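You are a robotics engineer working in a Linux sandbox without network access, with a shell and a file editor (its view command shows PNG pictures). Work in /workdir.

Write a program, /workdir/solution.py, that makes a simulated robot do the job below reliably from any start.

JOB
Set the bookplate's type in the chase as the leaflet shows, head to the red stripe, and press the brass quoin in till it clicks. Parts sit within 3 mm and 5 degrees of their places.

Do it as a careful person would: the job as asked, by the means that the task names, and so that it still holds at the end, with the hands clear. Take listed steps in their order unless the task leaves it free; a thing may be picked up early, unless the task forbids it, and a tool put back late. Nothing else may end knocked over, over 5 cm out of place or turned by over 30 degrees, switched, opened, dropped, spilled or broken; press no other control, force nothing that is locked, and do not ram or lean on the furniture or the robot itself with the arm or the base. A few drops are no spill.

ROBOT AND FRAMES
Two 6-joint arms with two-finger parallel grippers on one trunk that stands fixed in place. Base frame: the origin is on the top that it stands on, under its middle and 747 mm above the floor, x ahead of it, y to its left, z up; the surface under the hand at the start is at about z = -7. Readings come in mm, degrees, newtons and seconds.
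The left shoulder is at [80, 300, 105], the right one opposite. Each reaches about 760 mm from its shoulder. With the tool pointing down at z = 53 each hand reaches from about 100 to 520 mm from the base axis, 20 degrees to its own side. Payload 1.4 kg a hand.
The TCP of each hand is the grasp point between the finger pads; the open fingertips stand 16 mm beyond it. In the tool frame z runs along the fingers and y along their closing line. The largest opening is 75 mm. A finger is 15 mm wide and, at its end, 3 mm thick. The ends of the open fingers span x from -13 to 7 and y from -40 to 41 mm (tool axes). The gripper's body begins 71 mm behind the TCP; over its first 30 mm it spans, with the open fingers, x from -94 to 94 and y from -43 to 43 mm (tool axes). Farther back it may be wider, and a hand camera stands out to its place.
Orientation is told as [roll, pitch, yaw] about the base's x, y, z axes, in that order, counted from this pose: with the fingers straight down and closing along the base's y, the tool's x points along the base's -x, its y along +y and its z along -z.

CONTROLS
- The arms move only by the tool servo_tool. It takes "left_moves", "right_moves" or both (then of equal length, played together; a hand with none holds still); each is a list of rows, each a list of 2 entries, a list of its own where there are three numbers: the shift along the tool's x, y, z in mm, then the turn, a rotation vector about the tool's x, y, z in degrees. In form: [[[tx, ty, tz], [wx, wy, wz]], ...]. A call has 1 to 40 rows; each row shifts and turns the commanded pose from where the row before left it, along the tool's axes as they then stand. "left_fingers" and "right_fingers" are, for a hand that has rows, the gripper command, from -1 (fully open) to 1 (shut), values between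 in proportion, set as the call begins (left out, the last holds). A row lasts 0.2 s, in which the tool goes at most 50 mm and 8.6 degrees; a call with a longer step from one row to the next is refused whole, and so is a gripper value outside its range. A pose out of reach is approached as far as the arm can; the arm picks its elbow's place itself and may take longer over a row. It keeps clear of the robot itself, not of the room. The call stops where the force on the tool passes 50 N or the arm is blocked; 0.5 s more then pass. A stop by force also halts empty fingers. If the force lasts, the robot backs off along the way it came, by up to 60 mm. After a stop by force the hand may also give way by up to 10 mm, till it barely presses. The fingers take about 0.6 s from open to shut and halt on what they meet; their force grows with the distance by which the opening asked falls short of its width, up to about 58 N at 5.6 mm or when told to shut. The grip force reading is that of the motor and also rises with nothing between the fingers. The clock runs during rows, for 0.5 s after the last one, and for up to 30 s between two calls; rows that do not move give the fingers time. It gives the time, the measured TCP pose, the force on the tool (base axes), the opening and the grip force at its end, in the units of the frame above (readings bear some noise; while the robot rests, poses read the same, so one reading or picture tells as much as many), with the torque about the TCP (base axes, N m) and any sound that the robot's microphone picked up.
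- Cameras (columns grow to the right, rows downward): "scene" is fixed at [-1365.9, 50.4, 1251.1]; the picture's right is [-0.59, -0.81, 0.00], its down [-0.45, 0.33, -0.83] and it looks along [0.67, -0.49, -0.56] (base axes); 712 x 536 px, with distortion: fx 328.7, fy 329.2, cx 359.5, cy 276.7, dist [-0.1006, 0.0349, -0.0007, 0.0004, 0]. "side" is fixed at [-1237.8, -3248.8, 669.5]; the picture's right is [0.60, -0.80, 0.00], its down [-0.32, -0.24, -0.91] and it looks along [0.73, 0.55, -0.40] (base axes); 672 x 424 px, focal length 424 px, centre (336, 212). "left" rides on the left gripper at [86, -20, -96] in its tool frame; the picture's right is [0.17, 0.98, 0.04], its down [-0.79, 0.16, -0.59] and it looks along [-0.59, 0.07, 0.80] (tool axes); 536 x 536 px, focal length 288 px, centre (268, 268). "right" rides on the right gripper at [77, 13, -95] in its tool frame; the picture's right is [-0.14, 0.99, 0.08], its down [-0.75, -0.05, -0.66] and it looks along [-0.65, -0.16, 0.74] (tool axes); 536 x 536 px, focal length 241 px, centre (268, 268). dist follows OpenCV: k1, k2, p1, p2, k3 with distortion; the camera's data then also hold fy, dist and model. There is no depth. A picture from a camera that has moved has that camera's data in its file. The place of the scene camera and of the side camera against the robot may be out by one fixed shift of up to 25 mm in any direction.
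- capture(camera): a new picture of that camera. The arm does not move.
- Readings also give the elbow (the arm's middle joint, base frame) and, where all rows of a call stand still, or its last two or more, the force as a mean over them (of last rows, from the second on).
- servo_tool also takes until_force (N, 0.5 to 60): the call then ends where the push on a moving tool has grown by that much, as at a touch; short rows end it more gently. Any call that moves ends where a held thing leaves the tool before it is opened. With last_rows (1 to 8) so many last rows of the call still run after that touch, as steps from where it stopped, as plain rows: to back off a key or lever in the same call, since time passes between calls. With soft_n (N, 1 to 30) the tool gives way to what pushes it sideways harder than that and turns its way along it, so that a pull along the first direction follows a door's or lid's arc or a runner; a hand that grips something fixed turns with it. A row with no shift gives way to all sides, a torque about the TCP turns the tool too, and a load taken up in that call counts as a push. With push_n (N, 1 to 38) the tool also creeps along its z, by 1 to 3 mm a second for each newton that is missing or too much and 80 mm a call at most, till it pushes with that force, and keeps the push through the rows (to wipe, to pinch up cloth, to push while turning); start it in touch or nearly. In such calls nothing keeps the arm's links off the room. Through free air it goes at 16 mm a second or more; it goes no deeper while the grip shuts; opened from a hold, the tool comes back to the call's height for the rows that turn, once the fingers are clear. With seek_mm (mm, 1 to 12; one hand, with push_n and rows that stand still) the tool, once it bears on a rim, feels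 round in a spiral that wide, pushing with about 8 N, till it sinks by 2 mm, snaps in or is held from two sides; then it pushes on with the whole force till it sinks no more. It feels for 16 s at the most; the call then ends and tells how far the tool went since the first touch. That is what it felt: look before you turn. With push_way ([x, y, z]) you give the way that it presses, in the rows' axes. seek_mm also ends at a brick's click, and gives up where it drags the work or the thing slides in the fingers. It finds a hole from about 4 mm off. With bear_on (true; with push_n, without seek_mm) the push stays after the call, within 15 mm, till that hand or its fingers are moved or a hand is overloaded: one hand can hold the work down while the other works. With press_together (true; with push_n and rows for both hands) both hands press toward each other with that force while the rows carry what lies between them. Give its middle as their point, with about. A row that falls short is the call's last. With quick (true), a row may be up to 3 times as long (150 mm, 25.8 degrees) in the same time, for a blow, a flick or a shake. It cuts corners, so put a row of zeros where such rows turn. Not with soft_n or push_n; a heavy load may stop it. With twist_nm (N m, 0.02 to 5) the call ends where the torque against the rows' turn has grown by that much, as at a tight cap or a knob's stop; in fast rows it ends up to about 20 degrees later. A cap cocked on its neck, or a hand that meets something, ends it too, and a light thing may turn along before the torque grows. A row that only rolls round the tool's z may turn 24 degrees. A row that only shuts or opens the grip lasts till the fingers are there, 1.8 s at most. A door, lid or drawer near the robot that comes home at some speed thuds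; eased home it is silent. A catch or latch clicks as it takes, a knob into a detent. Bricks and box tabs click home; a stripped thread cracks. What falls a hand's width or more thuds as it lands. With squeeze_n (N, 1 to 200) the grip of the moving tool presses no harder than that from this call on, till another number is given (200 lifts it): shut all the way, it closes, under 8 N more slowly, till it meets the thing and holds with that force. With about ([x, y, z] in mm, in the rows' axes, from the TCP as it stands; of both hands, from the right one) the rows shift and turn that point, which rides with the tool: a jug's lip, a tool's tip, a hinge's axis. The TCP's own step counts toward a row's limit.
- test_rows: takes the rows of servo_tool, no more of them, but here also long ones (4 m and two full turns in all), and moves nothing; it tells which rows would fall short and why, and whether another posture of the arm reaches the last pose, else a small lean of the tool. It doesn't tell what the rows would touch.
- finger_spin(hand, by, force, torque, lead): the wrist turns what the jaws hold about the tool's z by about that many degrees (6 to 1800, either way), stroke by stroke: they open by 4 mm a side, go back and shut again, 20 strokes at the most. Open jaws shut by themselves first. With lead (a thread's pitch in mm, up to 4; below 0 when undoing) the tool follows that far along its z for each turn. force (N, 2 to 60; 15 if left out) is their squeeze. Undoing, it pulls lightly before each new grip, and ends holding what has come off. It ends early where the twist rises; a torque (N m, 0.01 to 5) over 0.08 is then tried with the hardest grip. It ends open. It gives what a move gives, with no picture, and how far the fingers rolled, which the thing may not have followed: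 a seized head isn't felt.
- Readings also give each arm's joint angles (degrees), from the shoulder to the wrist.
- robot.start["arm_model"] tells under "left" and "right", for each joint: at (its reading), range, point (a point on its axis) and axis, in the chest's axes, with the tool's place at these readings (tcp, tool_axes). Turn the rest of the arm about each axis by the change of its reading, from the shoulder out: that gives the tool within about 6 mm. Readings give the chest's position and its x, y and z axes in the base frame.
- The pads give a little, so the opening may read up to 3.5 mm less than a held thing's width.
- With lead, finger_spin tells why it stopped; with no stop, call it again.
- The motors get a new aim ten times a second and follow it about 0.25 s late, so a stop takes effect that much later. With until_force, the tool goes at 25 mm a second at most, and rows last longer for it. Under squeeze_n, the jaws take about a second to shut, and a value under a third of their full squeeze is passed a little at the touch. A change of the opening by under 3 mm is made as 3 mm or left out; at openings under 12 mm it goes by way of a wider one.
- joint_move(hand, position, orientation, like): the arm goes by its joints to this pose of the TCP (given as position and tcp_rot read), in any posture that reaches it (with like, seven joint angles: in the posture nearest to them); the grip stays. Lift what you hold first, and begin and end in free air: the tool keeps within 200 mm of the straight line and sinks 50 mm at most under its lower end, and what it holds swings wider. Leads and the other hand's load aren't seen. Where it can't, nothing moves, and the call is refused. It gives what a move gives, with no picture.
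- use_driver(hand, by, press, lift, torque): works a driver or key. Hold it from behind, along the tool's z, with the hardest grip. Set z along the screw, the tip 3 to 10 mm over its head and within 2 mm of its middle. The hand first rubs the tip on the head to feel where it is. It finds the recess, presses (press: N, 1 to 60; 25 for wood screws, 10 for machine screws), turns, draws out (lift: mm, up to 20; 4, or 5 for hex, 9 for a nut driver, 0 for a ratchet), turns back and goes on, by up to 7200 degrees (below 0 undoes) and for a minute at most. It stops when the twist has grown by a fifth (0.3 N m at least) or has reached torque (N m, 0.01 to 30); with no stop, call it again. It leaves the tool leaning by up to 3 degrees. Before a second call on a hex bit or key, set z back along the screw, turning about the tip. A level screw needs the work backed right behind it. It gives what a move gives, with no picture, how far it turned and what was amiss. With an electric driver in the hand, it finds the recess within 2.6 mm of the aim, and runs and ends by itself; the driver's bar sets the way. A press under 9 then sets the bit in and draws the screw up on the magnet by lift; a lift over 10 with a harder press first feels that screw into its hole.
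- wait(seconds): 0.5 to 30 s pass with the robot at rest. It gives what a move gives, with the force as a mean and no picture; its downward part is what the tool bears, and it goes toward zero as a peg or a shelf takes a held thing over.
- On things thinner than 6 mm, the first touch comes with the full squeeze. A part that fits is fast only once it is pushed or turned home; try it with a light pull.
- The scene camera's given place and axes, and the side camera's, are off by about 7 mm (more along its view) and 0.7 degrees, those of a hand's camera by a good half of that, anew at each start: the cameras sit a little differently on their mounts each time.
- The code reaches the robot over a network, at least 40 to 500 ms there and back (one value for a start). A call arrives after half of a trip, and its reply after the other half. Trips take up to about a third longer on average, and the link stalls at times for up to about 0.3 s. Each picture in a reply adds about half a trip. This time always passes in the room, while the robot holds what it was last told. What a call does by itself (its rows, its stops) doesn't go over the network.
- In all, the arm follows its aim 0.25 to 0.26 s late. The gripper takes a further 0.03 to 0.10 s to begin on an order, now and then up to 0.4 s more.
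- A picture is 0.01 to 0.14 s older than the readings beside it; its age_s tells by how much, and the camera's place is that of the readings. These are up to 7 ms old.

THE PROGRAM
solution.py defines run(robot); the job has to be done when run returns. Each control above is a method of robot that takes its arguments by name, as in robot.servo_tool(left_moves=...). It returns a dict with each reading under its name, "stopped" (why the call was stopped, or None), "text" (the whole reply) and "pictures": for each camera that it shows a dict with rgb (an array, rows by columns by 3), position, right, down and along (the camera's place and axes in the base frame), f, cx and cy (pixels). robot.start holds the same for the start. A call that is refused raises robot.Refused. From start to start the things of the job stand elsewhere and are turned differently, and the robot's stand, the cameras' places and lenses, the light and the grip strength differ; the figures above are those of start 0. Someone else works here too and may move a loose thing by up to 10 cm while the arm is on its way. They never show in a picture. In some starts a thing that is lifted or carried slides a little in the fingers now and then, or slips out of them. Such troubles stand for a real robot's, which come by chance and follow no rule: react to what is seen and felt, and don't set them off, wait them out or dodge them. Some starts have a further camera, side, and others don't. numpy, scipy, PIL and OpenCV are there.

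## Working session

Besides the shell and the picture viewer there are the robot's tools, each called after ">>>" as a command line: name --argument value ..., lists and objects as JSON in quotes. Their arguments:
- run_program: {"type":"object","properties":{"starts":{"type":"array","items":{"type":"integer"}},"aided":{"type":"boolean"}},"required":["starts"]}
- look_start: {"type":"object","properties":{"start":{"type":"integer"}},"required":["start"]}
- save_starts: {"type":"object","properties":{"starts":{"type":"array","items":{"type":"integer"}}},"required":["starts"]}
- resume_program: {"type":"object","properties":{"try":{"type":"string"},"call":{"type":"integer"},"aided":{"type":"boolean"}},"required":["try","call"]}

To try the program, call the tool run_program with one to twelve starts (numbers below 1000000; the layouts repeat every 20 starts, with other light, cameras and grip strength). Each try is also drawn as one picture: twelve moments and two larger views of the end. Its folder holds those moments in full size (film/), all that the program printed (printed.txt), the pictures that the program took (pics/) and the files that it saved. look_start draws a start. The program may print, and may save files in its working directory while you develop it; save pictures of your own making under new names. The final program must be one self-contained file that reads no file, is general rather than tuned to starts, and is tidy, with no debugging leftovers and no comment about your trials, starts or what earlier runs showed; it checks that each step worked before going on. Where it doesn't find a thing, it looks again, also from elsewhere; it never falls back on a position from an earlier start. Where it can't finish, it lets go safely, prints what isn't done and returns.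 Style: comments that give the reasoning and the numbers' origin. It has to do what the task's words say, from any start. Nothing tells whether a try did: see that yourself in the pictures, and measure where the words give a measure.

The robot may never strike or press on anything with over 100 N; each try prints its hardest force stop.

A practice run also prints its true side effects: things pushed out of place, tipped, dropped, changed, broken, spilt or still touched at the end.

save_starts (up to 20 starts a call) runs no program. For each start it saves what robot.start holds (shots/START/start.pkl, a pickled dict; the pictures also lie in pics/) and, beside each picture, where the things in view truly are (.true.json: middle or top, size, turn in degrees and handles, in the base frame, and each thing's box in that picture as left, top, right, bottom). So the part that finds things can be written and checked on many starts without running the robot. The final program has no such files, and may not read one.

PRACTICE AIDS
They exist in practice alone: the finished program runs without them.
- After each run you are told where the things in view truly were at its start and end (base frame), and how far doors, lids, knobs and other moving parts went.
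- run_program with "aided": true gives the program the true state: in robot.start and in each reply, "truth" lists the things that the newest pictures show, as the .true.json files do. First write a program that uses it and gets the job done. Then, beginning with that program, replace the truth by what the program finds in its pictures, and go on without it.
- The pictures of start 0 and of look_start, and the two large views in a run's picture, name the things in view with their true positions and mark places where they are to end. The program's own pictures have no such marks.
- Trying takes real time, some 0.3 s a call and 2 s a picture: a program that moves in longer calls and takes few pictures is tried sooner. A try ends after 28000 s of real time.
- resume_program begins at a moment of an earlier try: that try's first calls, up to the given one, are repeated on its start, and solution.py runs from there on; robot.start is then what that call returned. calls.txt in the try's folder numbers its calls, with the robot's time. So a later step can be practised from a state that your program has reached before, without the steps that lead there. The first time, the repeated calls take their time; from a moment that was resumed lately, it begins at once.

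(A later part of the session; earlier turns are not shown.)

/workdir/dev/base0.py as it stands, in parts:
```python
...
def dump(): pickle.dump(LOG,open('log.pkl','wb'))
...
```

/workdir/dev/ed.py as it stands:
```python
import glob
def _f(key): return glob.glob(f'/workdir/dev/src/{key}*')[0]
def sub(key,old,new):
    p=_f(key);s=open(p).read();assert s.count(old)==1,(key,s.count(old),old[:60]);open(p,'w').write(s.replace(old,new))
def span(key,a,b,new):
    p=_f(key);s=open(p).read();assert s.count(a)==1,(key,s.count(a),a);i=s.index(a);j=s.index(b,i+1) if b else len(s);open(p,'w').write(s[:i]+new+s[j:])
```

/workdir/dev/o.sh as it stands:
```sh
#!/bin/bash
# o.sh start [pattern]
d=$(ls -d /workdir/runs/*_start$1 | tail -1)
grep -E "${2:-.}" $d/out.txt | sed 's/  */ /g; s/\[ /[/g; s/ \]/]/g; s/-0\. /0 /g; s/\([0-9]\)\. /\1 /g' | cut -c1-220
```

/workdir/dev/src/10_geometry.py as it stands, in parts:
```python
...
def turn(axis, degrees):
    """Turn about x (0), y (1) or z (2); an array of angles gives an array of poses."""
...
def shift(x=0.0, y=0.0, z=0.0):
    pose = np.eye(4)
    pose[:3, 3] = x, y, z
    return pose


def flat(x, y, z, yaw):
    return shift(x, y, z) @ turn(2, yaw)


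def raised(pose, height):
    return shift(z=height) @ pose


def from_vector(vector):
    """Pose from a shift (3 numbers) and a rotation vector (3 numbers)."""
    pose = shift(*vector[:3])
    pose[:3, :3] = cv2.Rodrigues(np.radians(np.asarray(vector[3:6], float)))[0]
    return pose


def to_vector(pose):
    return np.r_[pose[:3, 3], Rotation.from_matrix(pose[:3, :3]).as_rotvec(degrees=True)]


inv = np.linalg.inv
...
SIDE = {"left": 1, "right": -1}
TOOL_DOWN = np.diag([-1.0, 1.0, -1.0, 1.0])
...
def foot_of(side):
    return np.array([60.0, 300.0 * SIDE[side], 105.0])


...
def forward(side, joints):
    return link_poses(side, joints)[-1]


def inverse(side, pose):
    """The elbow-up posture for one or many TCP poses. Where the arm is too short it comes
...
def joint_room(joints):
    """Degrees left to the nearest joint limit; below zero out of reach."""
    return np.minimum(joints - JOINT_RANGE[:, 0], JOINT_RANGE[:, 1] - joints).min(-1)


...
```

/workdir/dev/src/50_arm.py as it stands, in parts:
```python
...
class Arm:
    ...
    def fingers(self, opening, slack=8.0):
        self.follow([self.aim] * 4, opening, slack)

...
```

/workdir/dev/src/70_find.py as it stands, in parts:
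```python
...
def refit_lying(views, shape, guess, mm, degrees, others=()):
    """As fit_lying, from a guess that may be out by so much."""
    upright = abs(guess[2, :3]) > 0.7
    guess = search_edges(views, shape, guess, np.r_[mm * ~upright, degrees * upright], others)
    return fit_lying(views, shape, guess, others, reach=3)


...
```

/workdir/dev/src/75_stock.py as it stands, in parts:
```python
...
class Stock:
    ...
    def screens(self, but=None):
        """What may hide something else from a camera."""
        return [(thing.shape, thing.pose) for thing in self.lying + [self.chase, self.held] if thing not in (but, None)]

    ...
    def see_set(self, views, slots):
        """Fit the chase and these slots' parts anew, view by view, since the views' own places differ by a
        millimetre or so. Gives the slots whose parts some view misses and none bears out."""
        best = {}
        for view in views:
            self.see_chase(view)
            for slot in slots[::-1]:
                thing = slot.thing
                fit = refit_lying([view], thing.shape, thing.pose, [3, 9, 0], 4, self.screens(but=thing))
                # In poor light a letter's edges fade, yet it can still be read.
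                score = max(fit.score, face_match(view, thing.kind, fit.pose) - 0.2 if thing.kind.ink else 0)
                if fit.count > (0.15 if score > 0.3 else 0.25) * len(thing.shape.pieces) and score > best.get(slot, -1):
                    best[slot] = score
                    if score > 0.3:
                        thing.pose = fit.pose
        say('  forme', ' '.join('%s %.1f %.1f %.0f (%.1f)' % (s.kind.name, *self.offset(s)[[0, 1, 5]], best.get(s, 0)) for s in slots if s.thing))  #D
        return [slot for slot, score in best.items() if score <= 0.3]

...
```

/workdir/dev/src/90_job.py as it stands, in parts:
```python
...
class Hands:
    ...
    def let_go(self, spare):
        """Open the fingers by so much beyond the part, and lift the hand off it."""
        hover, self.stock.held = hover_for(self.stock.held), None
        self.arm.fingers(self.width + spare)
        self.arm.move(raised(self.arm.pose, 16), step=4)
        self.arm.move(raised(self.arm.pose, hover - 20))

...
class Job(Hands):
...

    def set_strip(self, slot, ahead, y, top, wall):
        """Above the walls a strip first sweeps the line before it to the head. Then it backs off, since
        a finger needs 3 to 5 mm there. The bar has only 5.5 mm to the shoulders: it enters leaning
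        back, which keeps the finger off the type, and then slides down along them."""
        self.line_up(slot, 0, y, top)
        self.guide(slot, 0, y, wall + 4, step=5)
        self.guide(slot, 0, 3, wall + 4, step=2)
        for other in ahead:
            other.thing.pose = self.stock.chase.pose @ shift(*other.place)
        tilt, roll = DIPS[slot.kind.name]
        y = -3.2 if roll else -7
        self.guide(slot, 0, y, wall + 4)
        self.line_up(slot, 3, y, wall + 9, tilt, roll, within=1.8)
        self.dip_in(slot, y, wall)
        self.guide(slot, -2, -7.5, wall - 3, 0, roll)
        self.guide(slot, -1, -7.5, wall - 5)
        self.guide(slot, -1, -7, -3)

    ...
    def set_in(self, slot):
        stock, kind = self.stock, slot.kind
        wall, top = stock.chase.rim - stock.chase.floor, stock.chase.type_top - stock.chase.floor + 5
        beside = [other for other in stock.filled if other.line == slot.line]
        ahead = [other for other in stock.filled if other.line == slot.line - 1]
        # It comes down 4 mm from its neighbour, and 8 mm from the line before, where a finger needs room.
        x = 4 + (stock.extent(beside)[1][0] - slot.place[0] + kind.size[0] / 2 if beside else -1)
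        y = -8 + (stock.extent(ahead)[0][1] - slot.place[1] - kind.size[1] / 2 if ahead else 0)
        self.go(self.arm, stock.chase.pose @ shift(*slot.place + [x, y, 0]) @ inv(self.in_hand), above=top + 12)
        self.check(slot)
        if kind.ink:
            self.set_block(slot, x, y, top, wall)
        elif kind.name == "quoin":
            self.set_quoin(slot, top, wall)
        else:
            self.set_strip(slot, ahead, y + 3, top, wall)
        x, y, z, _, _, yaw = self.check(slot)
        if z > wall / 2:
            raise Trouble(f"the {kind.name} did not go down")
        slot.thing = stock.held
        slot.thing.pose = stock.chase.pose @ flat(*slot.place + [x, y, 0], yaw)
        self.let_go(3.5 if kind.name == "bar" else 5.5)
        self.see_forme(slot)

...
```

```bash
cd /workdir; cat dev/src/30_edges* dev/src/70_find*
```

```text
# ======================================================================================
# Wire models and how they are fitted to a picture's edges
# ======================================================================================

class Shape:
    """Edges cut into short pieces, with the solid boxes that can hide them.

    A row of `pieces` holds five vectors: middle, half length, the normals of the two faces
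    that meet there (seen if one of them is), and the way to the darker side (zero: unknown).
    """

    def __init__(self):
        self.pieces = np.zeros((0, 5, 3))
        self.boxes = np.zeros((0, 2, 3))

    def line(self, a, b, faces=((0, 0, 1), (0, 0, 1)), dark=(0, 0, 0), step=4.0):
        a, b = np.array(a, float), np.array(b, float)
        count = max(1, round(norm(b - a) / step))
        rows = np.zeros((count, 5, 3))
        rows[:, 0] = a + np.outer((np.arange(count) + 0.5) / count, b - a)
        rows[:, 1:] = (b - a) / count / 2, *faces, dark
        self.pieces = np.concatenate([self.pieces, rows])
        return self

    def solid(self, low, high):
        self.boxes = np.concatenate([self.boxes, [[low, high]]])
        return self

    def box(self, low, high, step=4.0):
        ends, unit = np.array([low, high], float), np.eye(3)
        for along, (m, n) in itertools.product(range(3), itertools.product((0, 1), repeat=2)):
            i, j = (along + 1) % 3, (along + 2) % 3
            edge = ends.copy()
            edge[:, i], edge[:, j] = ends[m, i], ends[n, j]
            self.line(*edge, faces=(unit[i] * (2 * m - 1), unit[j] * (2 * n - 1)), step=step)
        return self.solid(low, high)

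    def scaled(self, factor):
        other = Shape()
        other.pieces, other.boxes = self.pieces.copy(), self.boxes * factor
        other.pieces[:, :2] *= factor
        return other


def hidden_by(boxes, pose, points, eye):
    """Which points the boxes (in `pose`) hide from the eye. The boxes are shrunk by 0.2 mm
    so that they do not hide their own edges."""
    back = inv(pose)
    start = carry(back, points)[:, None]
    way = carry(back, eye) - start + 1e-9
    one, other = (boxes[:, 0] + 0.2 - start) / way, (boxes[:, 1] - 0.2 - start) / way
    enters, leaves = np.minimum(one, other).max(2), np.maximum(one, other).min(2)
    return ((enters < leaves) & (leaves > 0) & (enters < 1)).any(1)


def visible_pieces(view, shape, pose, others=()):
    """The shape's pieces that this view shows; `others` are (shape, pose) that may hide them."""
    sight = carry(inv(pose), view.eye) - shape.pieces[:, 0]
    facing = np.einsum("nfk,nk->nf", shape.pieces[:, 2:4], sight) / norm(sight)[:, None]
    pieces = shape.pieces[facing.max(1) > 0.08]
    points = carry(pose, pieces[:, 0])
    seen = view.shows(points)
    for solid, place in ((shape, pose), *others):
        seen &= ~hidden_by(solid.boxes, place, points, view.eye)
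    return pieces[seen]


def edge_candidates(view, pieces, pose, reach):
    """Across each piece, the four clearest edges within `reach` pixels.
    Gives the pieces' pixels, their normals, the edges' offsets and their clearness (0 to 1)."""
    middle = view.project(carry(pose, pieces[:, 0]))
    half = view.project(carry(pose, pieces[:, 0] + pieces[:, 1])) - middle
    normal = half[:, ::-1] * [1, -1] / np.maximum(norm(half), 1e-6)[:, None]
    across, along = np.arange(-reach - 2, reach + 2.1, 0.5), np.linspace(-0.8, 0.8, 5)
    spots = (middle[:, None, None] + along[:, None, None] * half[:, None, None]
             + across[:, None] * normal[:, None, None])
    profile = sample(view.rgb, spots.reshape(len(pieces), -1, 2)).reshape(len(pieces), 5, -1, 3).mean(1)
    slope = 2 * ndimage.gaussian_filter1d(profile, 1.3, axis=1, order=1, mode="nearest")
    steepness = norm(slope) / np.sqrt(3)
    darker = np.sign(((view.project(carry(pose, pieces[:, 0] + pieces[:, 4])) - middle) * normal).sum(1))
    contrast = steepness / (profile.mean(2) + 25)
    # A slope of 1.5 % a pixel stands clear of the grain. Sharpening leaves weaker false
    # edges two pixels beside a strong one; the second factor takes those down.
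    clear = contrast**2 / (contrast**2 + 0.015**2)
    clear *= (steepness / (ndimage.maximum_filter1d(steepness, 11, axis=1) + 1e-6)) ** 2
    clear *= slope.sum(2) * darker[:, None] <= 0
    before, here, after = steepness[:, :-2], steepness[:, 1:-1], steepness[:, 2:]
    clear = clear[:, 1:-1] * ((here > before) & (here >= after))
    offset = across[1:-1] + 0.25 * np.clip((after - before) / np.maximum(2 * here - before - after, 1e-6), -1, 1)
    best = np.argsort(-clear, axis=1)[:, :4]
    return middle, normal, np.take_along_axis(offset, best, 1), np.take_along_axis(clear, best, 1)


class Fit:
    """A fitted pose and size factor, the share of the edge pieces that found an edge, and their number."""

    def __init__(self, pose, size, score, count):
        self.pose, self.size, self.score, self.count = pose, size, score, count


def fit_edges(views, shape, guess, spread, reach=4.0, others=()):
    """Fit a shape's pose to the edges in one or more views.

    `spread` tells how far the guess may be out: shifts and turns in the shape's own axes,
    then the size (0.01 is 1 %). Each piece is drawn to all edges near it, the more the
    nearer, within a window that narrows; so a wrong edge beside the right one does no harm.
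    """
    spread = np.maximum(np.asarray(spread, float), 1e-5)
    state, score, count = np.zeros(7), 0.0, 0

    def posed(vector):
        return guess @ from_vector(vector) @ np.diag([1 + vector[6]] * 3 + [1])

    for window in (reach, min(reach, 2.0)):
        pose, found = posed(state), []
        for view in views:
            pieces = visible_pieces(view, shape, pose, others)
            if len(pieces):
                middle, normal, offset, clear = edge_candidates(view, pieces, pose, window)
                slopes = [((view.project(carry(posed(state + 1e-3 * unit), pieces[:, 0])) - middle) * normal).sum(1)
                          for unit in np.eye(7)]
                found.append((np.transpose(slopes) * 1e3, offset, clear))
        if not found:
            return Fit(guess, 1.0, 0.0, 0)
        slopes, offset, clear = (np.concatenate(column) for column in zip(*found))
        step = np.zeros(7)
        for width in np.geomspace(0.6 * window, 0.45, 12):
            pull = clear * np.exp(-0.5 * ((offset - (slopes @ step)[:, None]) / width) ** 2)
            pull /= (pull.sum(1, keepdims=True) + 0.25) * width**2  # 0.25: the odds that the edge is not there
            step = np.linalg.solve((slopes.T * pull.sum(1)) @ slopes + np.diag(spread**-2.0),
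                                   slopes.T @ (pull * offset).sum(1) - state / spread**2)
        state = state + step
        hits = (clear * np.exp(-0.5 * ((offset - (slopes @ step)[:, None]) / 0.7) ** 2)).max(1)
        score, count = hits.mean(), len(hits)
    return Fit(guess @ from_vector(state), 1 + state[6], score, count)


def edge_field(rgb, blur, knee):
    """Edges as vectors of twice their normal's angle, so that light-to-dark and dark-to-light
    add up. Their length levels off at 1 beyond a slope of `knee` (share of the brightness a pixel)."""
    levels = cv2.GaussianBlur(np.log(rgb.astype(np.float32) + 20), (0, 0), blur)
    gx, gy = cv2.Sobel(levels, -1, 1, 0) / 8, cv2.Sobel(levels, -1, 0, 1) / 8
    xx, yy, xy = (gx * gx).mean(2), (gy * gy).mean(2), (gx * gy).mean(2)
    return np.dstack([xx - yy, 2 * xy]) / np.sqrt((xx + yy + 1e-9) * (xx + yy + knee**2))[..., None]


def search_edges(views, shape, guess, spans, others=()):
    """Of the poses round a guess, the one whose edges match the views best. `spans` tells how far
    to go each way: shifts (in steps of 1 mm) and turns (of 1.5 mm at the shape's ends), in its own axes."""
    shown = [(view, pieces) for view in views if len(pieces := visible_pieces(view, shape, guess, others)) > 5]
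    steps = np.repeat([1.0, np.degrees(1.5 / abs(shape.pieces[:, 0]).max())], 3)
    ticks = [np.arange(-n, n + 1) * step for n, step in zip(np.ceil(spans / steps), steps)]
    shifts = np.array(list(itertools.product(*ticks[:3]))) @ guess[:3, :3].T
    best = (0.0, guess)
    for turns in itertools.product(*ticks[3:]):
        pose = guess @ from_vector((0, 0, 0) + turns)
        match = -0.05 * norm(shifts)  # where the edges leave it open, stay near the guess
        for view, pieces in shown:
            points = carry(pose, pieces[:, 0])
            along = view.project(points + pieces[:, 1] @ pose[:3, :3].T) - view.project(points)
            twice = 2 * np.arctan2(along[:, 0], -along[:, 1])
            found = sample(view.edges, view.project(points + shifts[:, None]))
            match += (found * np.c_[np.cos(twice), np.sin(twice)]).sum((1, 2))
        if match.max() > best[0]:
            best = (match.max(), shift(*shifts[match.argmax()]) @ pose)
    return best[1]


def edge_match(views, fields, pieces, poses):
    """For each of many poses: how well those pieces that face the views run along their edge fields."""
    points, halves, *normals = pieces[:, :4].swapaxes(0, 1)[:, None] @ poses[:, :3, :3].swapaxes(1, 2)
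    points += poses[:, None, :3, 3]
    total, count = 0.0, len(pieces) / 2
    for view, field in zip(views, fields):
        seen = view.shows(points) & ((normals * (view.eye - points)).sum(3).max(0) > 0)
        pixels = view.project(points)
        across = (view.project(points + halves) - pixels) @ [1j, -1]
        total += ((sample(field, pixels) @ [1, -1j] * np.exp(2j * np.angle(across))).real * seen).sum(1)
        count += seen.sum(1)
    return total / count


# ======================================================================================
# Finding things in pictures
# ======================================================================================

BENCH = np.array([[-60.0, -580.0], [720.0, 660.0]])  # the corners of what the arms can reach


def around(point, radius):
    return np.asarray(point)[:2] + [[-radius], [radius]]


def level_grid(area, step, height):
    x, y = np.mgrid[area[0, 0]:area[1, 0]:step, area[0, 1]:area[1, 1]:step]
    return np.dstack([x, y, 0 * x + height])


def best_views(views, points, count):
    """The views that show the points best: most of them, large, and from above."""
    def worth(view):
        return view.shows(points).mean() ** 4 * view.eye[2] / norm(view.eye - points.mean(0)) ** 3

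    return sorted((view for view in views if view.shows(points).mean() > 0.3), key=worth)[:-count - 1:-1]


def fit_lying(views, shape, guess, others=(), reach=4.0):
    """Fit something that lies on a level surface: it can only slide and turn about the upright."""
    upright = abs(guess[2, :3]) > 0.7
    return fit_edges(views, shape, guess, np.r_[3.0 * ~upright, 4.0 * upright, 0], reach, others)


def refit_lying(views, shape, guess, mm, degrees, others=()):
    """As fit_lying, from a guess that may be out by so much."""
    upright = abs(guess[2, :3]) > 0.7
    guess = search_edges(views, shape, guess, np.r_[mm * ~upright, degrees * upright], others)
    return fit_lying(views, shape, guess, others, reach=3)


def outline_candidates(views, shape, rest, area, floor, count, allowed=lambda point: True):
    """Poses at which the top edges of a shape, lying as `rest`, match the views' edges best.
    All views are laid onto the level of that top, where only edges of that height agree."""
    middles, halves = carry(rest, shape.pieces[:, 0]), shape.pieces[:, 1] @ rest[:3, :3].T
    top = middles[:, 2] > middles[:, 2].max() - 1.1
    middles, halves, height = middles[top, :2] @ [1, 1j], halves[top, :2] @ [1, 1j], middles[top, 2].mean()
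    step = 2.0 if np.ptp(area, axis=0).max() > 400 else 1.0
    points = level_grid(area, step, floor + height)
    edges, weights = np.zeros(points.shape[:2]), 1e-6
    for view in views if step > 1 else best_views(views, points[::8, ::8].reshape(-1, 3), 5):
        weight = cv2.erode(view.shows(points).astype(np.float32), np.ones((5, 5))) * sharpness(view, points)
        field = edge_field(sample(view.rgb, view.project(points)), 0.7, 0.06)
        edges, weights = edges + weight * (field @ np.complex64([1, -1j])), weights + weight
    size = [fft.next_fast_len(n) for n in points.shape[:2]]
    spectrum = fft.fft2(ndimage.gaussian_filter(np.complex64(edges / weights), 0.6), size)
    dots = (middles[:, None] + halves[:, None] * [-0.67, 0, 0.67]).ravel() / step
    twice = np.repeat(halves**2 / abs(halves), 3)
    best, best_yaw = np.zeros(size), np.zeros(size)
    for yaw in np.arange(0, 360, 3 if abs(middles).max() > 40 else 6):
        spin, pattern = np.exp(1j * np.radians(yaw)), np.zeros(size, np.complex64)
        at = np.round(dots * spin)
        np.add.at(pattern, (at.real.astype(int), at.imag.astype(int)), twice * spin**2)
        match = fft.ifft2(spectrum * fft.fft2(pattern).conj()).real
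        best_yaw[match > best] = yaw
        best = np.maximum(best, match)
    peaks = np.argwhere((best == ndimage.maximum_filter(best, int(16 / step))) & (best > 0))
    spots = area[0] + step * peaks[np.argsort(-best[tuple(peaks.T)])]
    spots = itertools.islice((spot for spot in spots if allowed(np.r_[spot, floor + 8])), count)
    return [flat(*spot, floor, best_yaw[tuple(np.int32((spot - area[0]) / step + 0.5))]) @ rest for spot in spots]


def hue_at(views, points):
    """The hue of these points against the mat's, as the best views of them have it."""
    found = [hue(sample(view.rgb, view.project(points)[None]))[0][view.shows(points)] - view.tint
             for view in best_views(views, points, 3)]
    return np.concatenate(found).mean(0) if found else np.zeros(2)


def find_chase(views, area=BENCH, scales=(0.94, 1.0, 1.06)):
    found = []
    for scale in scales:
        model = Chase(scale=scale)
        guesses = outline_candidates(views, model.shape, np.eye(4), area, 0.0, 2)
        for guess in guesses + [guess @ turn(2, 180) for guess in guesses]:
            shown = best_views(views, carry(guess, model.shape.pieces[:, 0]), 6)
            fit = fit_edges(shown, model.shape, guess, [3, 3, 0, 0, 0, 3, 0.03], reach=6)
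            chase = Chase(fit.pose, scale * fit.size)
            if hue_at(views, carry(chase.pose, (chase.stripe + chase.stripe.mean(0)) / 2))[0] > 0.2:
                found.append((fit.score, chase))
    score, chase = max(found, key=lambda pair: pair[0], default=(0, None))
    if score < 0.45:
        raise Trouble("the chase was not found")
    return chase


def face_match(view, kind, pose, others=()):
    """How like its letter a block's face looks (a correlation; 0 if it is hidden or turned away)."""
    points, expected = kind.face(round(np.clip(0.9 * norm(view.eye - pose[:3, 3]) / view.focal, 0.5, 1.5), 1))
    # Only an upright block's face is sure to be lighter than what is round it.
    seen = (abs(points[..., :2]) < kind.size[:2] / 2 - 1).all(2) | (pose[2, 2] > 0.9)
    points = carry(pose, points)
    seen &= view.shows(points)
    for shape, place in others:
        seen &= ~hidden_by(shape.boxes, place, points.reshape(-1, 3), view.eye).reshape(seen.shape)
    if seen.mean() < 0.4 or (view.eye - points[0, 0]) @ pose[:3, 2] < 0.2 * norm(view.eye - points[0, 0]):
        return 0.0
    found, expected = sample(view.yellow, view.project(points))[seen], expected[seen]
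    faint = 0.05 * found.mean() + 1  # a pattern as faint as the mat's ruling does not count
    return float(np.cov(found, expected)[0, 1] / (np.hypot(found.std(), faint) * expected.std() + 1e-6))


def read_block(view, kinds, spot, radius, floor=0.0, others=()):
    """The upright block near a spot, as the kind and pose that match best."""
    step = round(np.clip(norm(view.eye - spot) / view.focal, 0.8, 1.3), 1)
    half = int((radius + 22) / step)
    x, y = np.meshgrid(*[(np.arange(-half, half) + 0.5) * step] * 2)
    patch = np.dstack([x, y, 0 * x + kinds[0].size[2] - 1])
    image = cv2.GaussianBlur(view.yellow, (0, 0), 0.5)
    guesses = []
    for yaw in range(0, 360, 8):
        frame = flat(*spot[:2], floor, yaw)
        picture = sample(image, view.project(carry(frame, patch)))
        for kind in kinds:
            match = cv2.matchTemplate(picture, kind.face(step)[1], cv2.TM_CCOEFF_NORMED)
            offsets = (np.dstack(np.indices(match.shape)[::-1]) - np.array(match.shape[::-1]) // 2) * step
            peak = np.unravel_index(np.where(norm(offsets) <= radius, match, -1).argmax(), match.shape)
            guesses.append(Thing(kind, frame @ shift(*offsets[peak]), match[peak]))
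    tried = []
    for guess in sorted(guesses, key=lambda thing: -thing.score):
        if len(tried) < 5 and not any(t.kind is guess.kind and apart(t.pose, guess.pose)[1] < 20 for t in tried):
            pose = fit_lying([view], guess.shape, guess.pose, others, reach=3).pose
            tried.append(Thing(guess.kind, pose, face_match(view, guess.kind, pose, others)))
    return max(tried, key=lambda thing: thing.score)


def contrast(view):
    """How much the brightness changes round each pixel: a letter stands out even on the wooden bench."""
    return cv2.morphologyEx(np.log(np.float32(view.rgb[..., 1]) + 20), cv2.MORPH_GRADIENT, np.ones((5, 5)))


def patches(views, area, feature, known):
    """The middles of the patches of about a block's size in which a feature stands out, the clearest
    first. The `known` things (shape, pose) are blotted out."""
    def blotted(view):
        image = feature(view)
        for shape, pose in known:
            points = carry(pose, shape.pieces[:, 0])
            if view.shows(points).any():
                hull = cv2.convexHull(np.int32(view.project(points)))
                cv2.polylines(cv2.fillConvexPoly(image, hull, 0), [hull], True, 0, 7)
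        return image

    points = level_grid(area, 3.0, 15.0)
    level = np.float32(from_above(views, points, blotted) + 0 * points[..., 0])
    # Whatever goes on for 90 mm in some direction is the ground, not a block.
    rods = [cv2.line(np.zeros((31, 31), np.uint8), *np.int32(15.5 + np.outer([15, -15], way[:2, 0])), 1)
            for way in turn(2, np.arange(0, 180, 10))]
    level -= np.max([cv2.morphologyEx(level, cv2.MORPH_OPEN, rod) for rod in rods], axis=0)
    level = cv2.GaussianBlur(level, (0, 0), 3.5)
    peaks = (level == ndimage.maximum_filter(level, 7)) & (level > 0.06)
    return points[peaks][np.argsort(-level[peaks])]


def best_way(views, kind, guess, others):
    """A lying part, fitted by its body's edges from a guess and from that guess's half turns.
    Where a block's face is in view, its letter has to bear the pose out."""
    found = []
    for pose in kind.half_turns(guess):
        fit = fit_lying(views, kind.body, pose, others)
        faces = [match - 0.4 for view in views if kind.ink and (match := face_match(view, kind, fit.pose, others))]
        score = fit.score * fit.count / (fit.count + 15) + 0.3 * np.mean(faces or 0)
        found.append(Thing(kind, fit.pose, score + 0.02 * (pose is guess)))
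        if fit.score < 0.3 and kind.ink:
            break
    return max(found, key=lambda thing: thing.score)


def find_level(views, kind, area, floor, others, allowed):
    """Likely poses of a part that lies flat on a level, any way up."""
    count = int(np.clip(np.ptp(area, axis=0).max() / 40, 2, 25))
    return [best_way(best_views(views, carry(guess, corners(*kind.bounds)), 4), kind, guess, others)
            for rest in kind.rests() for guess in outline_candidates(views, kind.body, rest, area, floor, count, allowed)]


def find_leaning(views, kind, area, floor, others, allowed):
    """Likely poses of a part that leans on something. To any one view it still looks much as if it lay flat,
    so such outlines are tilted and slid along the line of sight at random, ever less, till all views agree."""
    random, middle, found = np.random.default_rng(0), kind.bounds.mean(0), []
    tilts = np.minimum(0.35, 16 / np.sqrt((kind.size**2).sum() - kind.size**2))  # radians: 8 mm at a corner
    rounds = [(share, [cv2.GaussianBlur(view.edges, (0, 0), 2.8 * share) for view in views]) for share in (1, 0.6, 0.35, 0.2)]
    for view, rest in itertools.product(views, kind.rests()):
        for guess in outline_candidates([view], kind.body, rest, area, floor, 5, allowed):
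            poses = guess[None]
            for share, fields in rounds:
                poses = random.choice(poses, 400) @ shift(*middle)
                slide, sideways, turns = share * random.normal(size=(3, len(poses), 3))
                poses[:, :3, 3] += 14 * slide[:, :1] * (view.eye - poses[:, :3, 3]) / view.eye[2] + 2 * sideways
                poses[:, :3, :3] = poses[:, :3, :3] @ Rotation.from_rotvec(tilts * turns).as_matrix()
                poses = poses @ shift(*-middle)
                match = edge_match(views, fields, kind.body.pieces[::2], poses)
                poses = poses[np.argsort(-match)[:8]]
            if allowed(carry(poses[0], middle)) and carry(poses[0], corners(*kind.bounds))[:, 2].min() > -5:
                found.append(Thing(kind, poses[0], match.max()))
    fits = [fit_edges(views, kind.body, thing.pose, [2] * 3 + [4] * 3 + [0], 3, others)
            for thing in sorted(found, key=lambda thing: thing.score)[-10:]]
    return [best_way(views, kind, fit.pose, others) for fit in fits]
```

```bash
cd /workdir/dev; cat > e1.py <<'EOF'
from ed import *
sub('75','''                thing = slot.thing
                fit = refit_lying([view], thing.shape, thing.pose, [3, 9, 0], 4, self.screens(but=thing))
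''','''                thing, others = slot.thing, self.screens(but=slot.thing)
                # A neighbour's edges can pass for a part's own, so a long step has to fit clearly better.
                near, far = (refit_lying([view], thing.shape, thing.pose, [3, mm, 0], 4, others) for mm in (2, 9))
                fit = far if far.score > near.score + 0.08 else near
''')
sub('90','''        for other in ahead:
            other.thing.pose''','''        for other in self.stock.filled:
            other.thing.pose''')
sub('90','def set_strip(self, slot, ahead, y','def set_strip(self, slot, y')
sub('90','self.set_strip(slot, ahead, y','self.set_strip(slot, y')
sub('90','self.arm.fingers(self.width + spare)','self.arm.fingers(self.width + spare, slack=14)')
EOF
python3 e1.py; python3 t32.py 2>&1 | cut -c1-220; cd ..; for s in 121 122 128 124 125 126; do echo "== $s"; dev/o.sh $s 'Trouble|short|shove|route'; done
```

```text
left [ 53.  -8. 143.  65.  33. -57.] tcp [ 28. 459.  61.] low 43.0 | arm 86.0 [-25. -50. -54.] 0.0 | col 102.0 [-25. -50. -54.] [88. 51. 89.] wrist [172.   0. 165.]
left [-31. -19. 137.  77.   1.  46.] tcp [121. 228.  69.] low 48.0 | arm 49.0 [  7.5  36.  -32. ] 0.0 | col 63.0 [ 50.  40. -84.] [ 49. -39. 166.] wrist [161.  -0. 222.]
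left [-31. -18. 135.  78.   1.  47.] tcp [123. 228.  73.] low 52.0 | arm 51.0 [  7.5  36.  -32. ] 0.0 | col 65.0 [ 50.  40. -84.] [ 51. -40. 170.] wrist [163.   0. 226.]
right [ 32. -37. 148.  66.  -5. -70.] tcp [ 138. -219.   42.] low 25.0 | arm 47.0 [  9. -46. -70.] 0.0 | col 64.0 [   9.  -46. -100.] [ 58.  28. 140.] wrist [115.   0. 212.]
right [ 52. -37. 148.  69.  10.  90.] tcp [ 141. -224.   37.] low 20.0 | arm 45.0 [-25.  46. -70.] 0.0 | col 64.0 [-25.  46. -70.] [ 64.  -3. 111.] wrist [110.   0. 209.]
left [ 75. -23. 146.  61.  40.  96.] tcp [ 25. 457.  35.] low 18.0 | arm 83.0 [   9.   46. -100.] 0.0 | col 101.0 [  8.  50. -54.] [97. 29. 72.] wrist [150.   0. 191.]
right [ 33. -37. 149.  65.  -6. -71.] tcp [ 140. -218.   37.] low 20.0 | arm 49.0 [  9. -46. -70.] 0.0 | col 66.0 [   9.  -46. -100.] [ 59.  29. 134.] wrist [116.   0. 207.]
right [ 93. -21. 143.  74. -16.  46.] tcp [ 132. -225.   64.] low 46.0 | arm 50.0 [  9.  46. -70.] 15.0 | col 60.0 [  9.  46. -70.] [ 51. -32. 133.] wrist [143.   0. 201.]
right [ 63.   4. 126.  55.   6. -33.] tcp [116. -99.  24.] low 7.0 | arm 98.0 [ 106.  -40. -125.] 60.0 | col 117.0 [106. -40. -84.] [102.  57. 119.] wrist [256.   0. 183.]
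left [-30. -18. 135.  78.   1.  46.] tcp [123. 228.  73.] low 52.0 | arm 51.0 [  7.5  36.  -32. ] 0.0 | col 65.0 [ 50.  40. -84.] [ 51. -40. 170.] wrist [163.   0. 226.]

(np.float64(32.85588194452976), np.float64(86.38837384208584), array([-41., 132.,  45.]), array([ -6., -28.,  16.]))
(np.float64(31.186064680305922), np.float64(48.953037785846114), array([ 56., -94.,  50.]), array([  8., -23.,  16.]))
(np.float64(35.33461713319756), np.float64(50.94168346383269), array([ 58., -94.,  54.]), array([  8., -23.,  16.]))
(np.float64(21.821738289920233), np.float64(47.421858461553285), array([65., 73., 25.]), array([  8., -15.,  16.]))
(np.float64(19.80896490223025), np.float64(44.59308428212752), array([61., 71., 29.]), array([-10.,  16.,  10.]))
(np.float64(19.601691025683383), np.float64(83.17216186800263), array([-36., 127.,  28.]), array([ 8., 30.,  3.]))
(np.float64(21.867023334494267), np.float64(48.51030148147435), array([65., 73., 26.]), array([  8., -16.,  10.]))
(np.float64(31.323353355094653), np.float64(52.340181863264746), array([62., 63., 47.]), array([-6., 15., 16.]))
(np.float64(77.37830998217969), np.float64(100.98776360750136), array([ 58., 184.,  29.]), array([  8., -16.,  -5.]))
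(np.float64(36.09937159708808), np.float64(50.89067688263887), array([ 59., -94.,  55.]), array([  8., -23.,  16.]))

[ 3. 66.] [ 45. -52.  24.] [ 8. 19. 16.] 108 124 [-19.   7. 137.  70.  -8.  29.]
[ 3. 67.] [ 46. -53.  24.] [ 8. 19. 16.] 128 140 [-19.   7. 137.  70.  -8.  30.]
[ 7. 69.] [ 50. 111.  11.] [ 8. 13. 16.] 108 390 [ 46.  15. 127.  69.   5. -15.]
[ 8. 61.] [51. 89. 22.] [  8. -23.   3.] 125 312 [ 34. -29. 150.  59.   3. -64.]
[ 9. 71.] [ 50. 113.  12.] [ 8. 13. 16.] 128 412 [ 46.  15. 127.  69.   5. -16.]
[10. 58.] [49. 83. 29.] [  8. -29.  16.] 105 269 [ 18. -18. 144.  64.  14. -47.]
[10. 56.] [ 53. -73.  24.] [ 8. 22. 10.] 115 260 [-53. -23. 144.  64.  11.  62.]
[11. 54.] [48. 83. 31.] [  8. -29.  16.] 125 305 [ 33. -31. 145.  65.   3. -64.]
[11. 66.] [54. 90.  6.] [  8. -21.  16.] 105 272 [ 19. -15. 148.  58.  14. -47.]
[11. 64.] [-35. 118.  27.] [  8. -23.  16.] 116 78 [104. -25. 142.  58.  -5. -46.]
[12. 65.] [-41. 120.  22.] [  8. -19.  -5.] 116 84 [104. -23. 146.  51.  -5. -46.]
[16. 74.] [ 24. 120.  32.] [ 8. 24. 16.] 111 100 [ 77. -12. 134.  64.   7.  44.]

[57. 44.] [ 40. -89.  79.] [106.   0. -84.] 128 210 [-30. -17. 142.  43.   7.  27.]
[82. 45.] [ 40. -88. 104.] [106.   0. -84.] 128 204 [-30. -20. 138.  50.   7.  27.]
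[35. 46.] [ 57. -97.  54.] [  8. -27.  16.] 128 114 [-31. -19. 136.  78.   0.  46.]
[35. 47.] [ 58. -98.  53.] [  8. -27.  16.] 108 97 [-31. -19. 136.  78.   1.  46.]
[32. 47.] [75.  7. 19.] [  8. -20.  16.] 113 333 [-20. -11. 142.  65.   7. -32.]
[32. 47.] [75.  8. 19.] [  8. -20.  16.] 113 348 [-20. -11. 142.  65.   7. -32.]
[25. 48.] [64. 70. 35.] [-6. 15. 16.] 102 136 [ 52. -38. 146.  72.  10.  90.]
[26. 48.] [65. 70. 35.] [-6. 15. 16.] 122 165 [ 50. -37. 146.  72.  10.  91.]
[96. 49.] [139. -73.   9.] [  8. -20.  16.] 115 188 [-18.  -3. 133.  56.  -2.   0.]
[37. 49.] [ 60. -98.  55.] [  8. -27.  16.] 108 107 [-31. -18. 135.  78.   1.  47.]
[26. 49.] [65. 71. 37.] [-6. 15. 16.] 122 141 [ 51. -37. 145.  72.  10.  91.]
[34. 49.] [74. 14. 35.] [  8. -22.  16.] 117 301 [-11. -20. 142.  70.  -1. -56.]
== 121
 35 94 route 15.88 4.29
 72 158 route 13.45 2.07
141 276 short 17.06 0.86 [76.36 -20.74 148.83 56.07 39.54 94.87] [75.4 -22.87 146.03 60.99 39.93 95.63] []
141 276 Trouble the left arm fell short: None ['advance', 'bring_on', 'take', 'steer', 'move', 'follow']
156 308 short 20.41 11.6 [41.99 -1.69 124.19 61.31 16.39 -74.71] [47.16 -3.98 121.07 64.16 12.98 -69.56] ['stopped in row 18 (left hand): the held thing left the tool; the commanded pose is now the measured one']
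156 308 Trouble the left arm fell short: stopped in row 18 (left hand): the held thing left the tool; the commanded pose is now the measured one ['advance', 'bring_on', 'put_down', 'go', 'travel', 'travel', 'follow']
185 386 Trouble the star is not where it was ['advance', 'bring_on', 'see_loose']
205 435 short 27.0 0.78 [95.83 11.88 123.7 61.49 -21.69 47.24] [95.7 9.26 120.33 67.98 -22.22 46.87] ['the left forearm leant on something, up to 20 N', 'stops so far: 1', 'stopped in row 4 (left hand): the arm was block
205 435 Trouble the left arm fell short: stopped in row 4 (left hand): the arm was blocked; the commanded pose is now the measured one ['advance', 'bring_on', 'put_down', 'move', 'follow']
253 556 Trouble the work makes no headway []
324 685 route 16.22 4.3
370 777 route 14.04 2.04
579 1138 route 15.81 2.77
== 122
131 288 short 9.23 0.2 [33.1 -36.21 150.59 62.51 -5.49 -71.21] [32.85 -36.54 148.59 64.92 -5.52 -71.17] []
131 288 Trouble the right arm fell short: None ['advance', 'bring_on', 'take', 'steer', 'move', 'follow']
142 324 short 11.65 0.22 [51.37 -36.87 150.84 65.99 9.9 90.23] [51.35 -37.19 148.29 68.86 10 90.27] []
142 324 Trouble the right arm fell short: None ['advance', 'bring_on', 'take', 'steer', 'move', 'follow']
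153 362 short 11.35 0.52 [33.21 -36 150.58 62.44 -5.43 -71.2] [32.71 -36.44 148.15 65.37 -5.45 -71.05] []
153 362 Trouble the right arm fell short: None ['advance', 'bring_on', 'take', 'steer', 'move', 'follow']
166 401 short 10.84 0.09 [50.79 -36.55 150.69 66.09 10.1 90.61] [50.56 -37.11 148.41 69.07 10.1 90.97] []
166 401 Trouble the right arm fell short: None ['advance', 'bring_on', 'take', 'steer', 'move', 'follow']
175 437 short 14.05 0.03 [92.25 -19.85 145.75 69.96 -15.75 46.59] [92.54 -21.4 143.33 74.08 -15.63 46.15] []
175 437 Trouble the right arm fell short: None ['advance', 'bring_on', 'take', 'steer', 'move', 'follow']
410 933 Trouble the L is no longer under the hand ['advance', 'bring_on', 'take']
== 128
 59 147 Trouble the X is not where it was ['advance', 'bring_on', 'see_loose']
111 262 route 5023.42 2.17
115 277 short 21.76 0.21 [-30.33 -17.52 140.74 71.69 0.56 45.91] [-30.85 -18.87 136.49 77.35 0.51 46.4] []
115 277 Trouble the left arm fell short: None ['advance', 'bring_on', 'take', 'steer', 'move', 'follow']
119 289 route 5023.45 2.18
121 292 route 5023.42 2.17
125 306 short 25.4 1.34 [-31.28 -17.72 140.76 71.67 0.73 46.18] [-30.4 -18.46 135.38 77.91 0.65 46.46] []
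125 306 Trouble the left arm fell short: None ['advance', 'bring_on', 'take', 'steer', 'move', 'follow']
129 318 route 5023.35 2.15
129 318 shove E inf 4.21
131 322 route 5023.42 2.17
131 322 shove E inf 4.21
== 124
143 286 route 2014.48 0.36
145 290 route 4014.84 0.73
145 290 Trouble no free way was found for the right arm ['advance', 'bring_on', 'go', 'travel', 'route']
156 333 route 2013.89 0.44
== 125
246 434 Trouble the I is not where it was ['advance', 'bring_on', 'see_loose']
256 457 Trouble the I is not where it was ['advance', 'bring_on', 'see_loose']
429 736 shove quoin 10.33 inf
429 736 shove quoin 10.33 inf
430 741 route 24.5 3.93
442 776 Trouble the quoin is no longer under the hand ['advance', 'bring_on', 'take']
== 126
120 216 Trouble the star is not where it was ['advance', 'bring_on', 'see_loose']
190 309 Trouble the reglet did not go down ['advance', 'set_in']
196 320 short 10.61 0.41 [62.99 4.83 127.91 52.42 5.84 -33.26] [63.16 3.68 126.48 55.01 6 -33.06] []
196 320 Trouble the right arm fell short: None ['recover', 'back_off', 'put_aside', 'put_down', 'let_go', 'fingers', 'follow']
366 597 route 19.97 0.35
377 614 route 1007.07 0.32
377 614 Trouble no free way was found for the left arm ['advance', 'bring_on', 'put_down', 'go', 'travel', 'route']
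```

```bash
cd /workdir; cp solution.py dev/sol_024.py; cat dev/src/10_geometry.py > solution.py; cat >> solution.py <<'EOF'
def run(robot):
    r=robot.start
    side=min(SIDE,key=lambda s:r[s+'_position'][2])
    def rd(r):
        a=r[side+'_tcp_rot'];return flat(*r[side+'_position'],a[2])@turn(1,a[1])@turn(0,a[0])@TOOL_DOWN
    P=rd(r);d=(P[:3,:3].T@[0,0,-4]).tolist()
    print(side,r[side+'_position'],r[side+'_ft_force'])
    print(robot.test_rows(**{side+'_moves':[[d,[0,0,0]]]*6})['text'])
    for i in range(6):
        o=robot.servo_tool(**{side+'_moves':[[d,[0,0,0]]]})
        print(o[side+'_position'],o[side+'_ft_force'],[l for l in o['text'].splitlines() if not l.startswith(('left','right','chest','time'))])
    robot.capture(camera=side);robot.capture(camera='scene')
EOF
sed -n 138,142p runs/024_start121/calls.txt | cut -c1-150; sed -n 128,132p runs/024_start122/calls.txt | cut -c1-150
```

```text
138 272.6 s capture
139 274.5 s servo_tool
140 274.8 s capture
141 276.5 s servo_tool
142 278.3 s servo_tool
128 283.3 s capture
129 285.5 s servo_tool
130 286.0 s capture
131 288.2 s servo_tool
132 290.2 s servo_tool
```

>>> resume_program --try "024_start121" --call 140

```text
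start 121: the program ran to its end; ended at 283 s after 9 calls; force stops 0; side effects: the hand isn't clear of type star2; picture: runs/025_start121/film.png
truly, at the start (base frame, mm): type chase middle [168.0, -9.0, 2.0], turned -88.0 degrees; star block middle [444.0, -257.0, 1.0], turned -143.0 degrees; letter e block middle [304.0, 237.0, 1.0], turned -42.0 degrees; letter x block middle [234.0, 421.0, 1.0], turned -132.0 degrees; star block middle [23.0, 455.0, 1.0], turned -97.0 degrees; letter l block middle [355.0, 524.0, 1.0], turned 161.0 degrees; letter i block middle [158.0, 169.0, 1.0], turned -150.0 degrees; letter b block middle [340.0, 376.0, 1.0], turned -21.0 degrees; letter r block middle [369.0, 104.0, 1.0], turned -114.0 degrees; letter s block middle [395.0, -222.0, 1.0], turned -27.0 degrees; wooden reglet middle [309.0, 101.0, 0.0], turned 95.0 degrees; metal furniture bar middle [270.0, -197.0, 0.0], turned -83.0 degrees; spring quoin middle [381.0, -138.0, -2.0], turned 153.0 degrees; letter p block middle [382.0, 273.0, 7.0], turned -109.0 degrees; marble bookend middle [477.0, -435.0, 58.0], turned -49.0 degrees; bookplate leaflet middle [535.0, 175.0, 127.0], turned -90.0 degrees
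truly, at the end (base frame, mm): type chase middle [168.0, -9.0, 2.0], turned -88.0 degrees; star block middle [197.0, 34.0, 12.0], turned 92.0 degrees; star block middle [23.0, 455.0, 1.0], turned -97.0 degrees; letter i block middle [158.0, 169.0, 1.0], turned -150.0 degrees; letter b block middle [340.0, 376.0, 1.0], turned -21.0 degrees; letter r block middle [369.0, 104.0, 1.0], turned -114.0 degrees; letter i block middle [143.0, 244.0, 1.0], turned -27.0 degrees; letter s block middle [395.0, -222.0, 1.0], turned -27.0 degrees; wooden reglet middle [309.0, 101.0, 0.0], turned 95.0 degrees; metal furniture bar middle [270.0, -197.0, 0.0], turned -83.0 degrees; spring quoin middle [381.0, -138.0, -2.0], turned 153.0 degrees; linen cloth middle [259.0, -368.0, 11.0], its own corners [[230.0, -359.0, -9.0], [159.0, -439.0, 7.0], [370.0, -414.0, -9.0], [287.0, -305.0, -9.0]], 25% lying open; marble bookend middle [477.0, -435.0, 58.0], turned -49.0 degrees; glue bottle middle [503.0, -156.0, 78.0], turned 106.0 degrees; letter p block middle [382.0, 273.0, 7.0], turned -109.0 degrees
left [26.3, 454.1, 42.9] [-0.6, 0.1, 2.1]
left hand would fall short: row 3, 4, 5, 6 (row 3: the arm would meet the robot's body; short by 4.0 mm and 0.0 degrees; no clear posture reaches the last pose from here; it does with the tool turned by [-10.0, -9.0, 7.0] degrees about the base axes)
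[26.9, 455.3, 38.0] [-0.2, 0.7, 1.3] []
[26.4, 456.7, 35.6] [-2.1, 0.2, 3.4] []
[26.4, 456.7, 35.6] [-1.4, 1.1, 2.9] []
[26.4, 456.7, 35.6] [-0.8, 0.7, 3.2] []
[26.4, 456.7, 35.6] [-1.8, 1.3, 2.5] []
[26.4, 456.7, 35.6] [-2.1, 1.3, 2.5] []
```

>>> resume_program --try "024_start122" --call 130

```text
start 122: the program ran to its end; ended at 296 s after 9 calls; force stops 0; side effects: the hand isn't clear of type reglet; picture: runs/026_start122/film.png
truly, at the start (base frame, mm): type chase middle [357.0, -32.0, 10.0], turned 167.0 degrees; star block middle [367.0, 95.0, 10.0], turned 162.0 degrees; letter e block middle [445.0, -280.0, 10.0], turned -85.0 degrees; letter x block middle [333.0, 321.0, 10.0], turned -74.0 degrees; letter l block middle [525.0, 222.0, 10.0], turned 178.0 degrees; letter r block middle [481.0, -328.0, 10.0], turned 8.0 degrees; letter s block middle [531.0, 322.0, 10.0], turned 65.0 degrees; wooden reglet middle [144.0, -223.0, 8.0], turned 143.0 degrees; metal furniture bar middle [299.0, -248.0, 8.0], turned -103.0 degrees; spring quoin middle [407.0, -201.0, 6.0], turned -51.0 degrees; letter f block middle [447.0, 259.0, 15.0], turned -102.0 degrees; letter p block middle [397.0, 192.0, 11.0], turned -45.0 degrees; linen cloth middle [224.0, -435.0, 19.0], its own corners [[198.0, -420.0, -1.0], [110.0, -482.0, 15.0], [322.0, -505.0, -1.0], [266.0, -380.0, -1.0]], 25% lying open; marble bookend middle [511.0, 512.0, 66.0], turned 145.0 degrees; bookplate leaflet middle [639.0, 22.0, 136.0], turned -104.0 degrees; wall shelf leaflet middle [478.0, -275.0, -219.0], turned -97.0 degrees
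truly, at the end (base frame, mm): type chase middle [357.0, -32.0, 10.0], turned 167.0 degrees; star block middle [309.0, -50.0, 21.0], turned 167.0 degrees; letter x block middle [363.0, -62.0, 21.0], turned 167.0 degrees; letter l block middle [525.0, 222.0, 10.0], turned 178.0 degrees; letter r block middle [481.0, -328.0, 10.0], turned 8.0 degrees; letter s block middle [531.0, 322.0, 10.0], turned 65.0 degrees; wooden reglet middle [144.0, -223.0, 8.0], turned 143.0 degrees; metal furniture bar middle [299.0, -248.0, 8.0], turned -103.0 degrees; spring quoin middle [407.0, -201.0, 6.0], turned -51.0 degrees; linen cloth middle [224.0, -435.0, 19.0], its own corners [[198.0, -420.0, -1.0], [110.0, -482.0, 15.0], [322.0, -505.0, -1.0], [266.0, -380.0, -1.0]], 25% lying open; letter p block middle [397.0, 192.0, 11.0], turned -45.0 degrees; letter f block middle [447.0, 259.0, 15.0], turned -102.0 degrees; marble bookend middle [511.0, 512.0, 66.0], turned 145.0 degrees
right [139.6, -218.6, 52.0] [0.3, 1.2, 0.8]
right hand would fall short: row 5, 6 (row 5: the arm would meet the robot's body; short by 4.0 mm and 0.0 degrees; no clear posture reaches the last pose from here; it does with the tool turned by [-12.0, 9.0, -2.0] degrees about the base axes)
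[140.4, -218.9, 48.4] [-0.1, 0.9, 0.7] []
[140.1, -219.1, 44.0] [-3.0, 0.8, -3.0] []
[141.2, -218.8, 39.6] [-1.2, -0.1, 1.2] []
[140.9, -218.8, 36.8] [1.0, -0.2, 0.7] []
[140.9, -218.8, 36.8] [-0.1, 0.3, 0.8] []
[140.9, -218.8, 36.8] [0.1, 0.0, 0.5] []
```

```bash
cd /workdir; cat dev/src/10_geometry.py > solution.py; cat >> solution.py <<'EOF'
import re,pickle
def run(robot):
    r=robot.start;side='left'
    def rd(r):
        a=r[side+'_tcp_rot'];return flat(*r[side+'_position'],a[2])@turn(1,a[1])@turn(0,a[0])@TOOL_DOWN
    P=rd(r);q0=inverse(side,P);rng=np.random.default_rng(0);D=[]
    for opening in (25,55):
      robot.servo_tool(left_moves=[[[0,0,0],[0,0,0]]]*5,left_fingers=1-2*opening/75)
      n=0
      while n<300:
        rad,ang=rng.uniform(90,230),rng.uniform(-130,130)
        T=shift(*foot_of(side)[:2],0)@turn(2,ang)@shift(rad)@from_vector([0,0,0,*rng.normal(0,22,2),0])@turn(2,rng.uniform(0,360))@TOOL_DOWN
        zs=np.arange(100,-5,-4);Q=inverse(side,np.array([raised(T,z) for z in zs]))
        if joint_room(Q).min()<2: continue
        aims=list(forward(side,np.linspace(q0,Q[0],9)[1:]))+[raised(T,z) for z in zs[1:]]
        steps=[to_vector(inv(a)@b) for a,b in itertools.pairwise([P,*aims])]
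        t=robot.test_rows(left_moves=np.reshape(steps,(-1,2,3)).tolist())['text']
        D.append((T,opening,t));n+=1
    pickle.dump(D,open('self.pkl','wb'))
EOF
```

```text
(no output)
```

>>> run_program --starts '[0]'

```text
start 0: the program ran to its end; ended at 82 s after 602 calls; force stops 0; side effects: none; picture: runs/027_start0/film.png
truly, at the start (base frame, mm): type chase middle [335.0, -98.0, 4.0], turned -75.0 degrees; letter e block middle [199.0, 121.0, 4.0], turned 127.0 degrees; letter x block middle [254.0, 42.0, 4.0], turned 27.0 degrees; letter i block middle [399.0, 266.0, 4.0], turned -26.0 degrees; letter b block middle [121.0, 164.0, 4.0], turned 69.0 degrees; letter r block middle [296.0, 286.0, 4.0], turned -86.0 degrees; letter i block middle [509.0, -332.0, 4.0], turned -60.0 degrees; letter s block middle [139.0, -81.0, 4.0], turned -153.0 degrees; wooden reglet middle [380.0, -218.0, 3.0], turned -159.0 degrees; metal furniture bar middle [521.0, -210.0, 3.0], turned -74.0 degrees; spring quoin middle [454.0, -38.0, 1.0], turned 106.0 degrees; letter f block middle [334.0, 217.0, 9.0], turned -77.0 degrees; letter p block middle [329.0, 160.0, 4.0], turned -103.0 degrees; linen cloth middle [414.0, -525.0, 14.0], its own corners [[384.0, -521.0, -6.0], [329.0, -613.0, 9.0], [532.0, -549.0, -6.0], [430.0, -457.0, -6.0]], 25% lying open; bookplate leaflet middle [582.0, 69.0, 116.0], turned -77.0 degrees; sample book leaflet middle [493.0, 230.0, -239.0], turned -51.0 degrees
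truly, at the end (base frame, mm): type chase middle [335.0, -98.0, 4.0], turned -75.0 degrees; letter e block middle [199.0, 121.0, 4.0], turned 127.0 degrees; letter x block middle [254.0, 42.0, 4.0], turned 27.0 degrees; letter i block middle [399.0, 266.0, 4.0], turned -26.0 degrees; letter b block middle [121.0, 164.0, 4.0], turned 69.0 degrees; letter r block middle [296.0, 286.0, 4.0], turned -86.0 degrees; letter i block middle [509.0, -332.0, 4.0], turned -60.0 degrees; letter s block middle [139.0, -81.0, 4.0], turned -153.0 degrees; wooden reglet middle [380.0, -218.0, 3.0], turned -159.0 degrees; metal furniture bar middle [521.0, -210.0, 3.0], turned -74.0 degrees; spring quoin middle [454.0, -38.0, 1.0], turned 106.0 degrees; letter f block middle [334.0, 217.0, 9.0], turned -77.0 degrees; letter p block middle [329.0, 160.0, 4.0], turned -103.0 degrees; linen cloth middle [414.0, -525.0, 14.0], its own corners [[384.0, -521.0, -6.0], [329.0, -613.0, 9.0], [532.0, -549.0, -6.0], [430.0, -457.0, -6.0]], 25% lying open; bookplate leaflet middle [582.0, 69.0, 116.0], turned -77.0 degrees; sample book leaflet middle [493.0, 230.0, -239.0], turned -51.0 degrees
```

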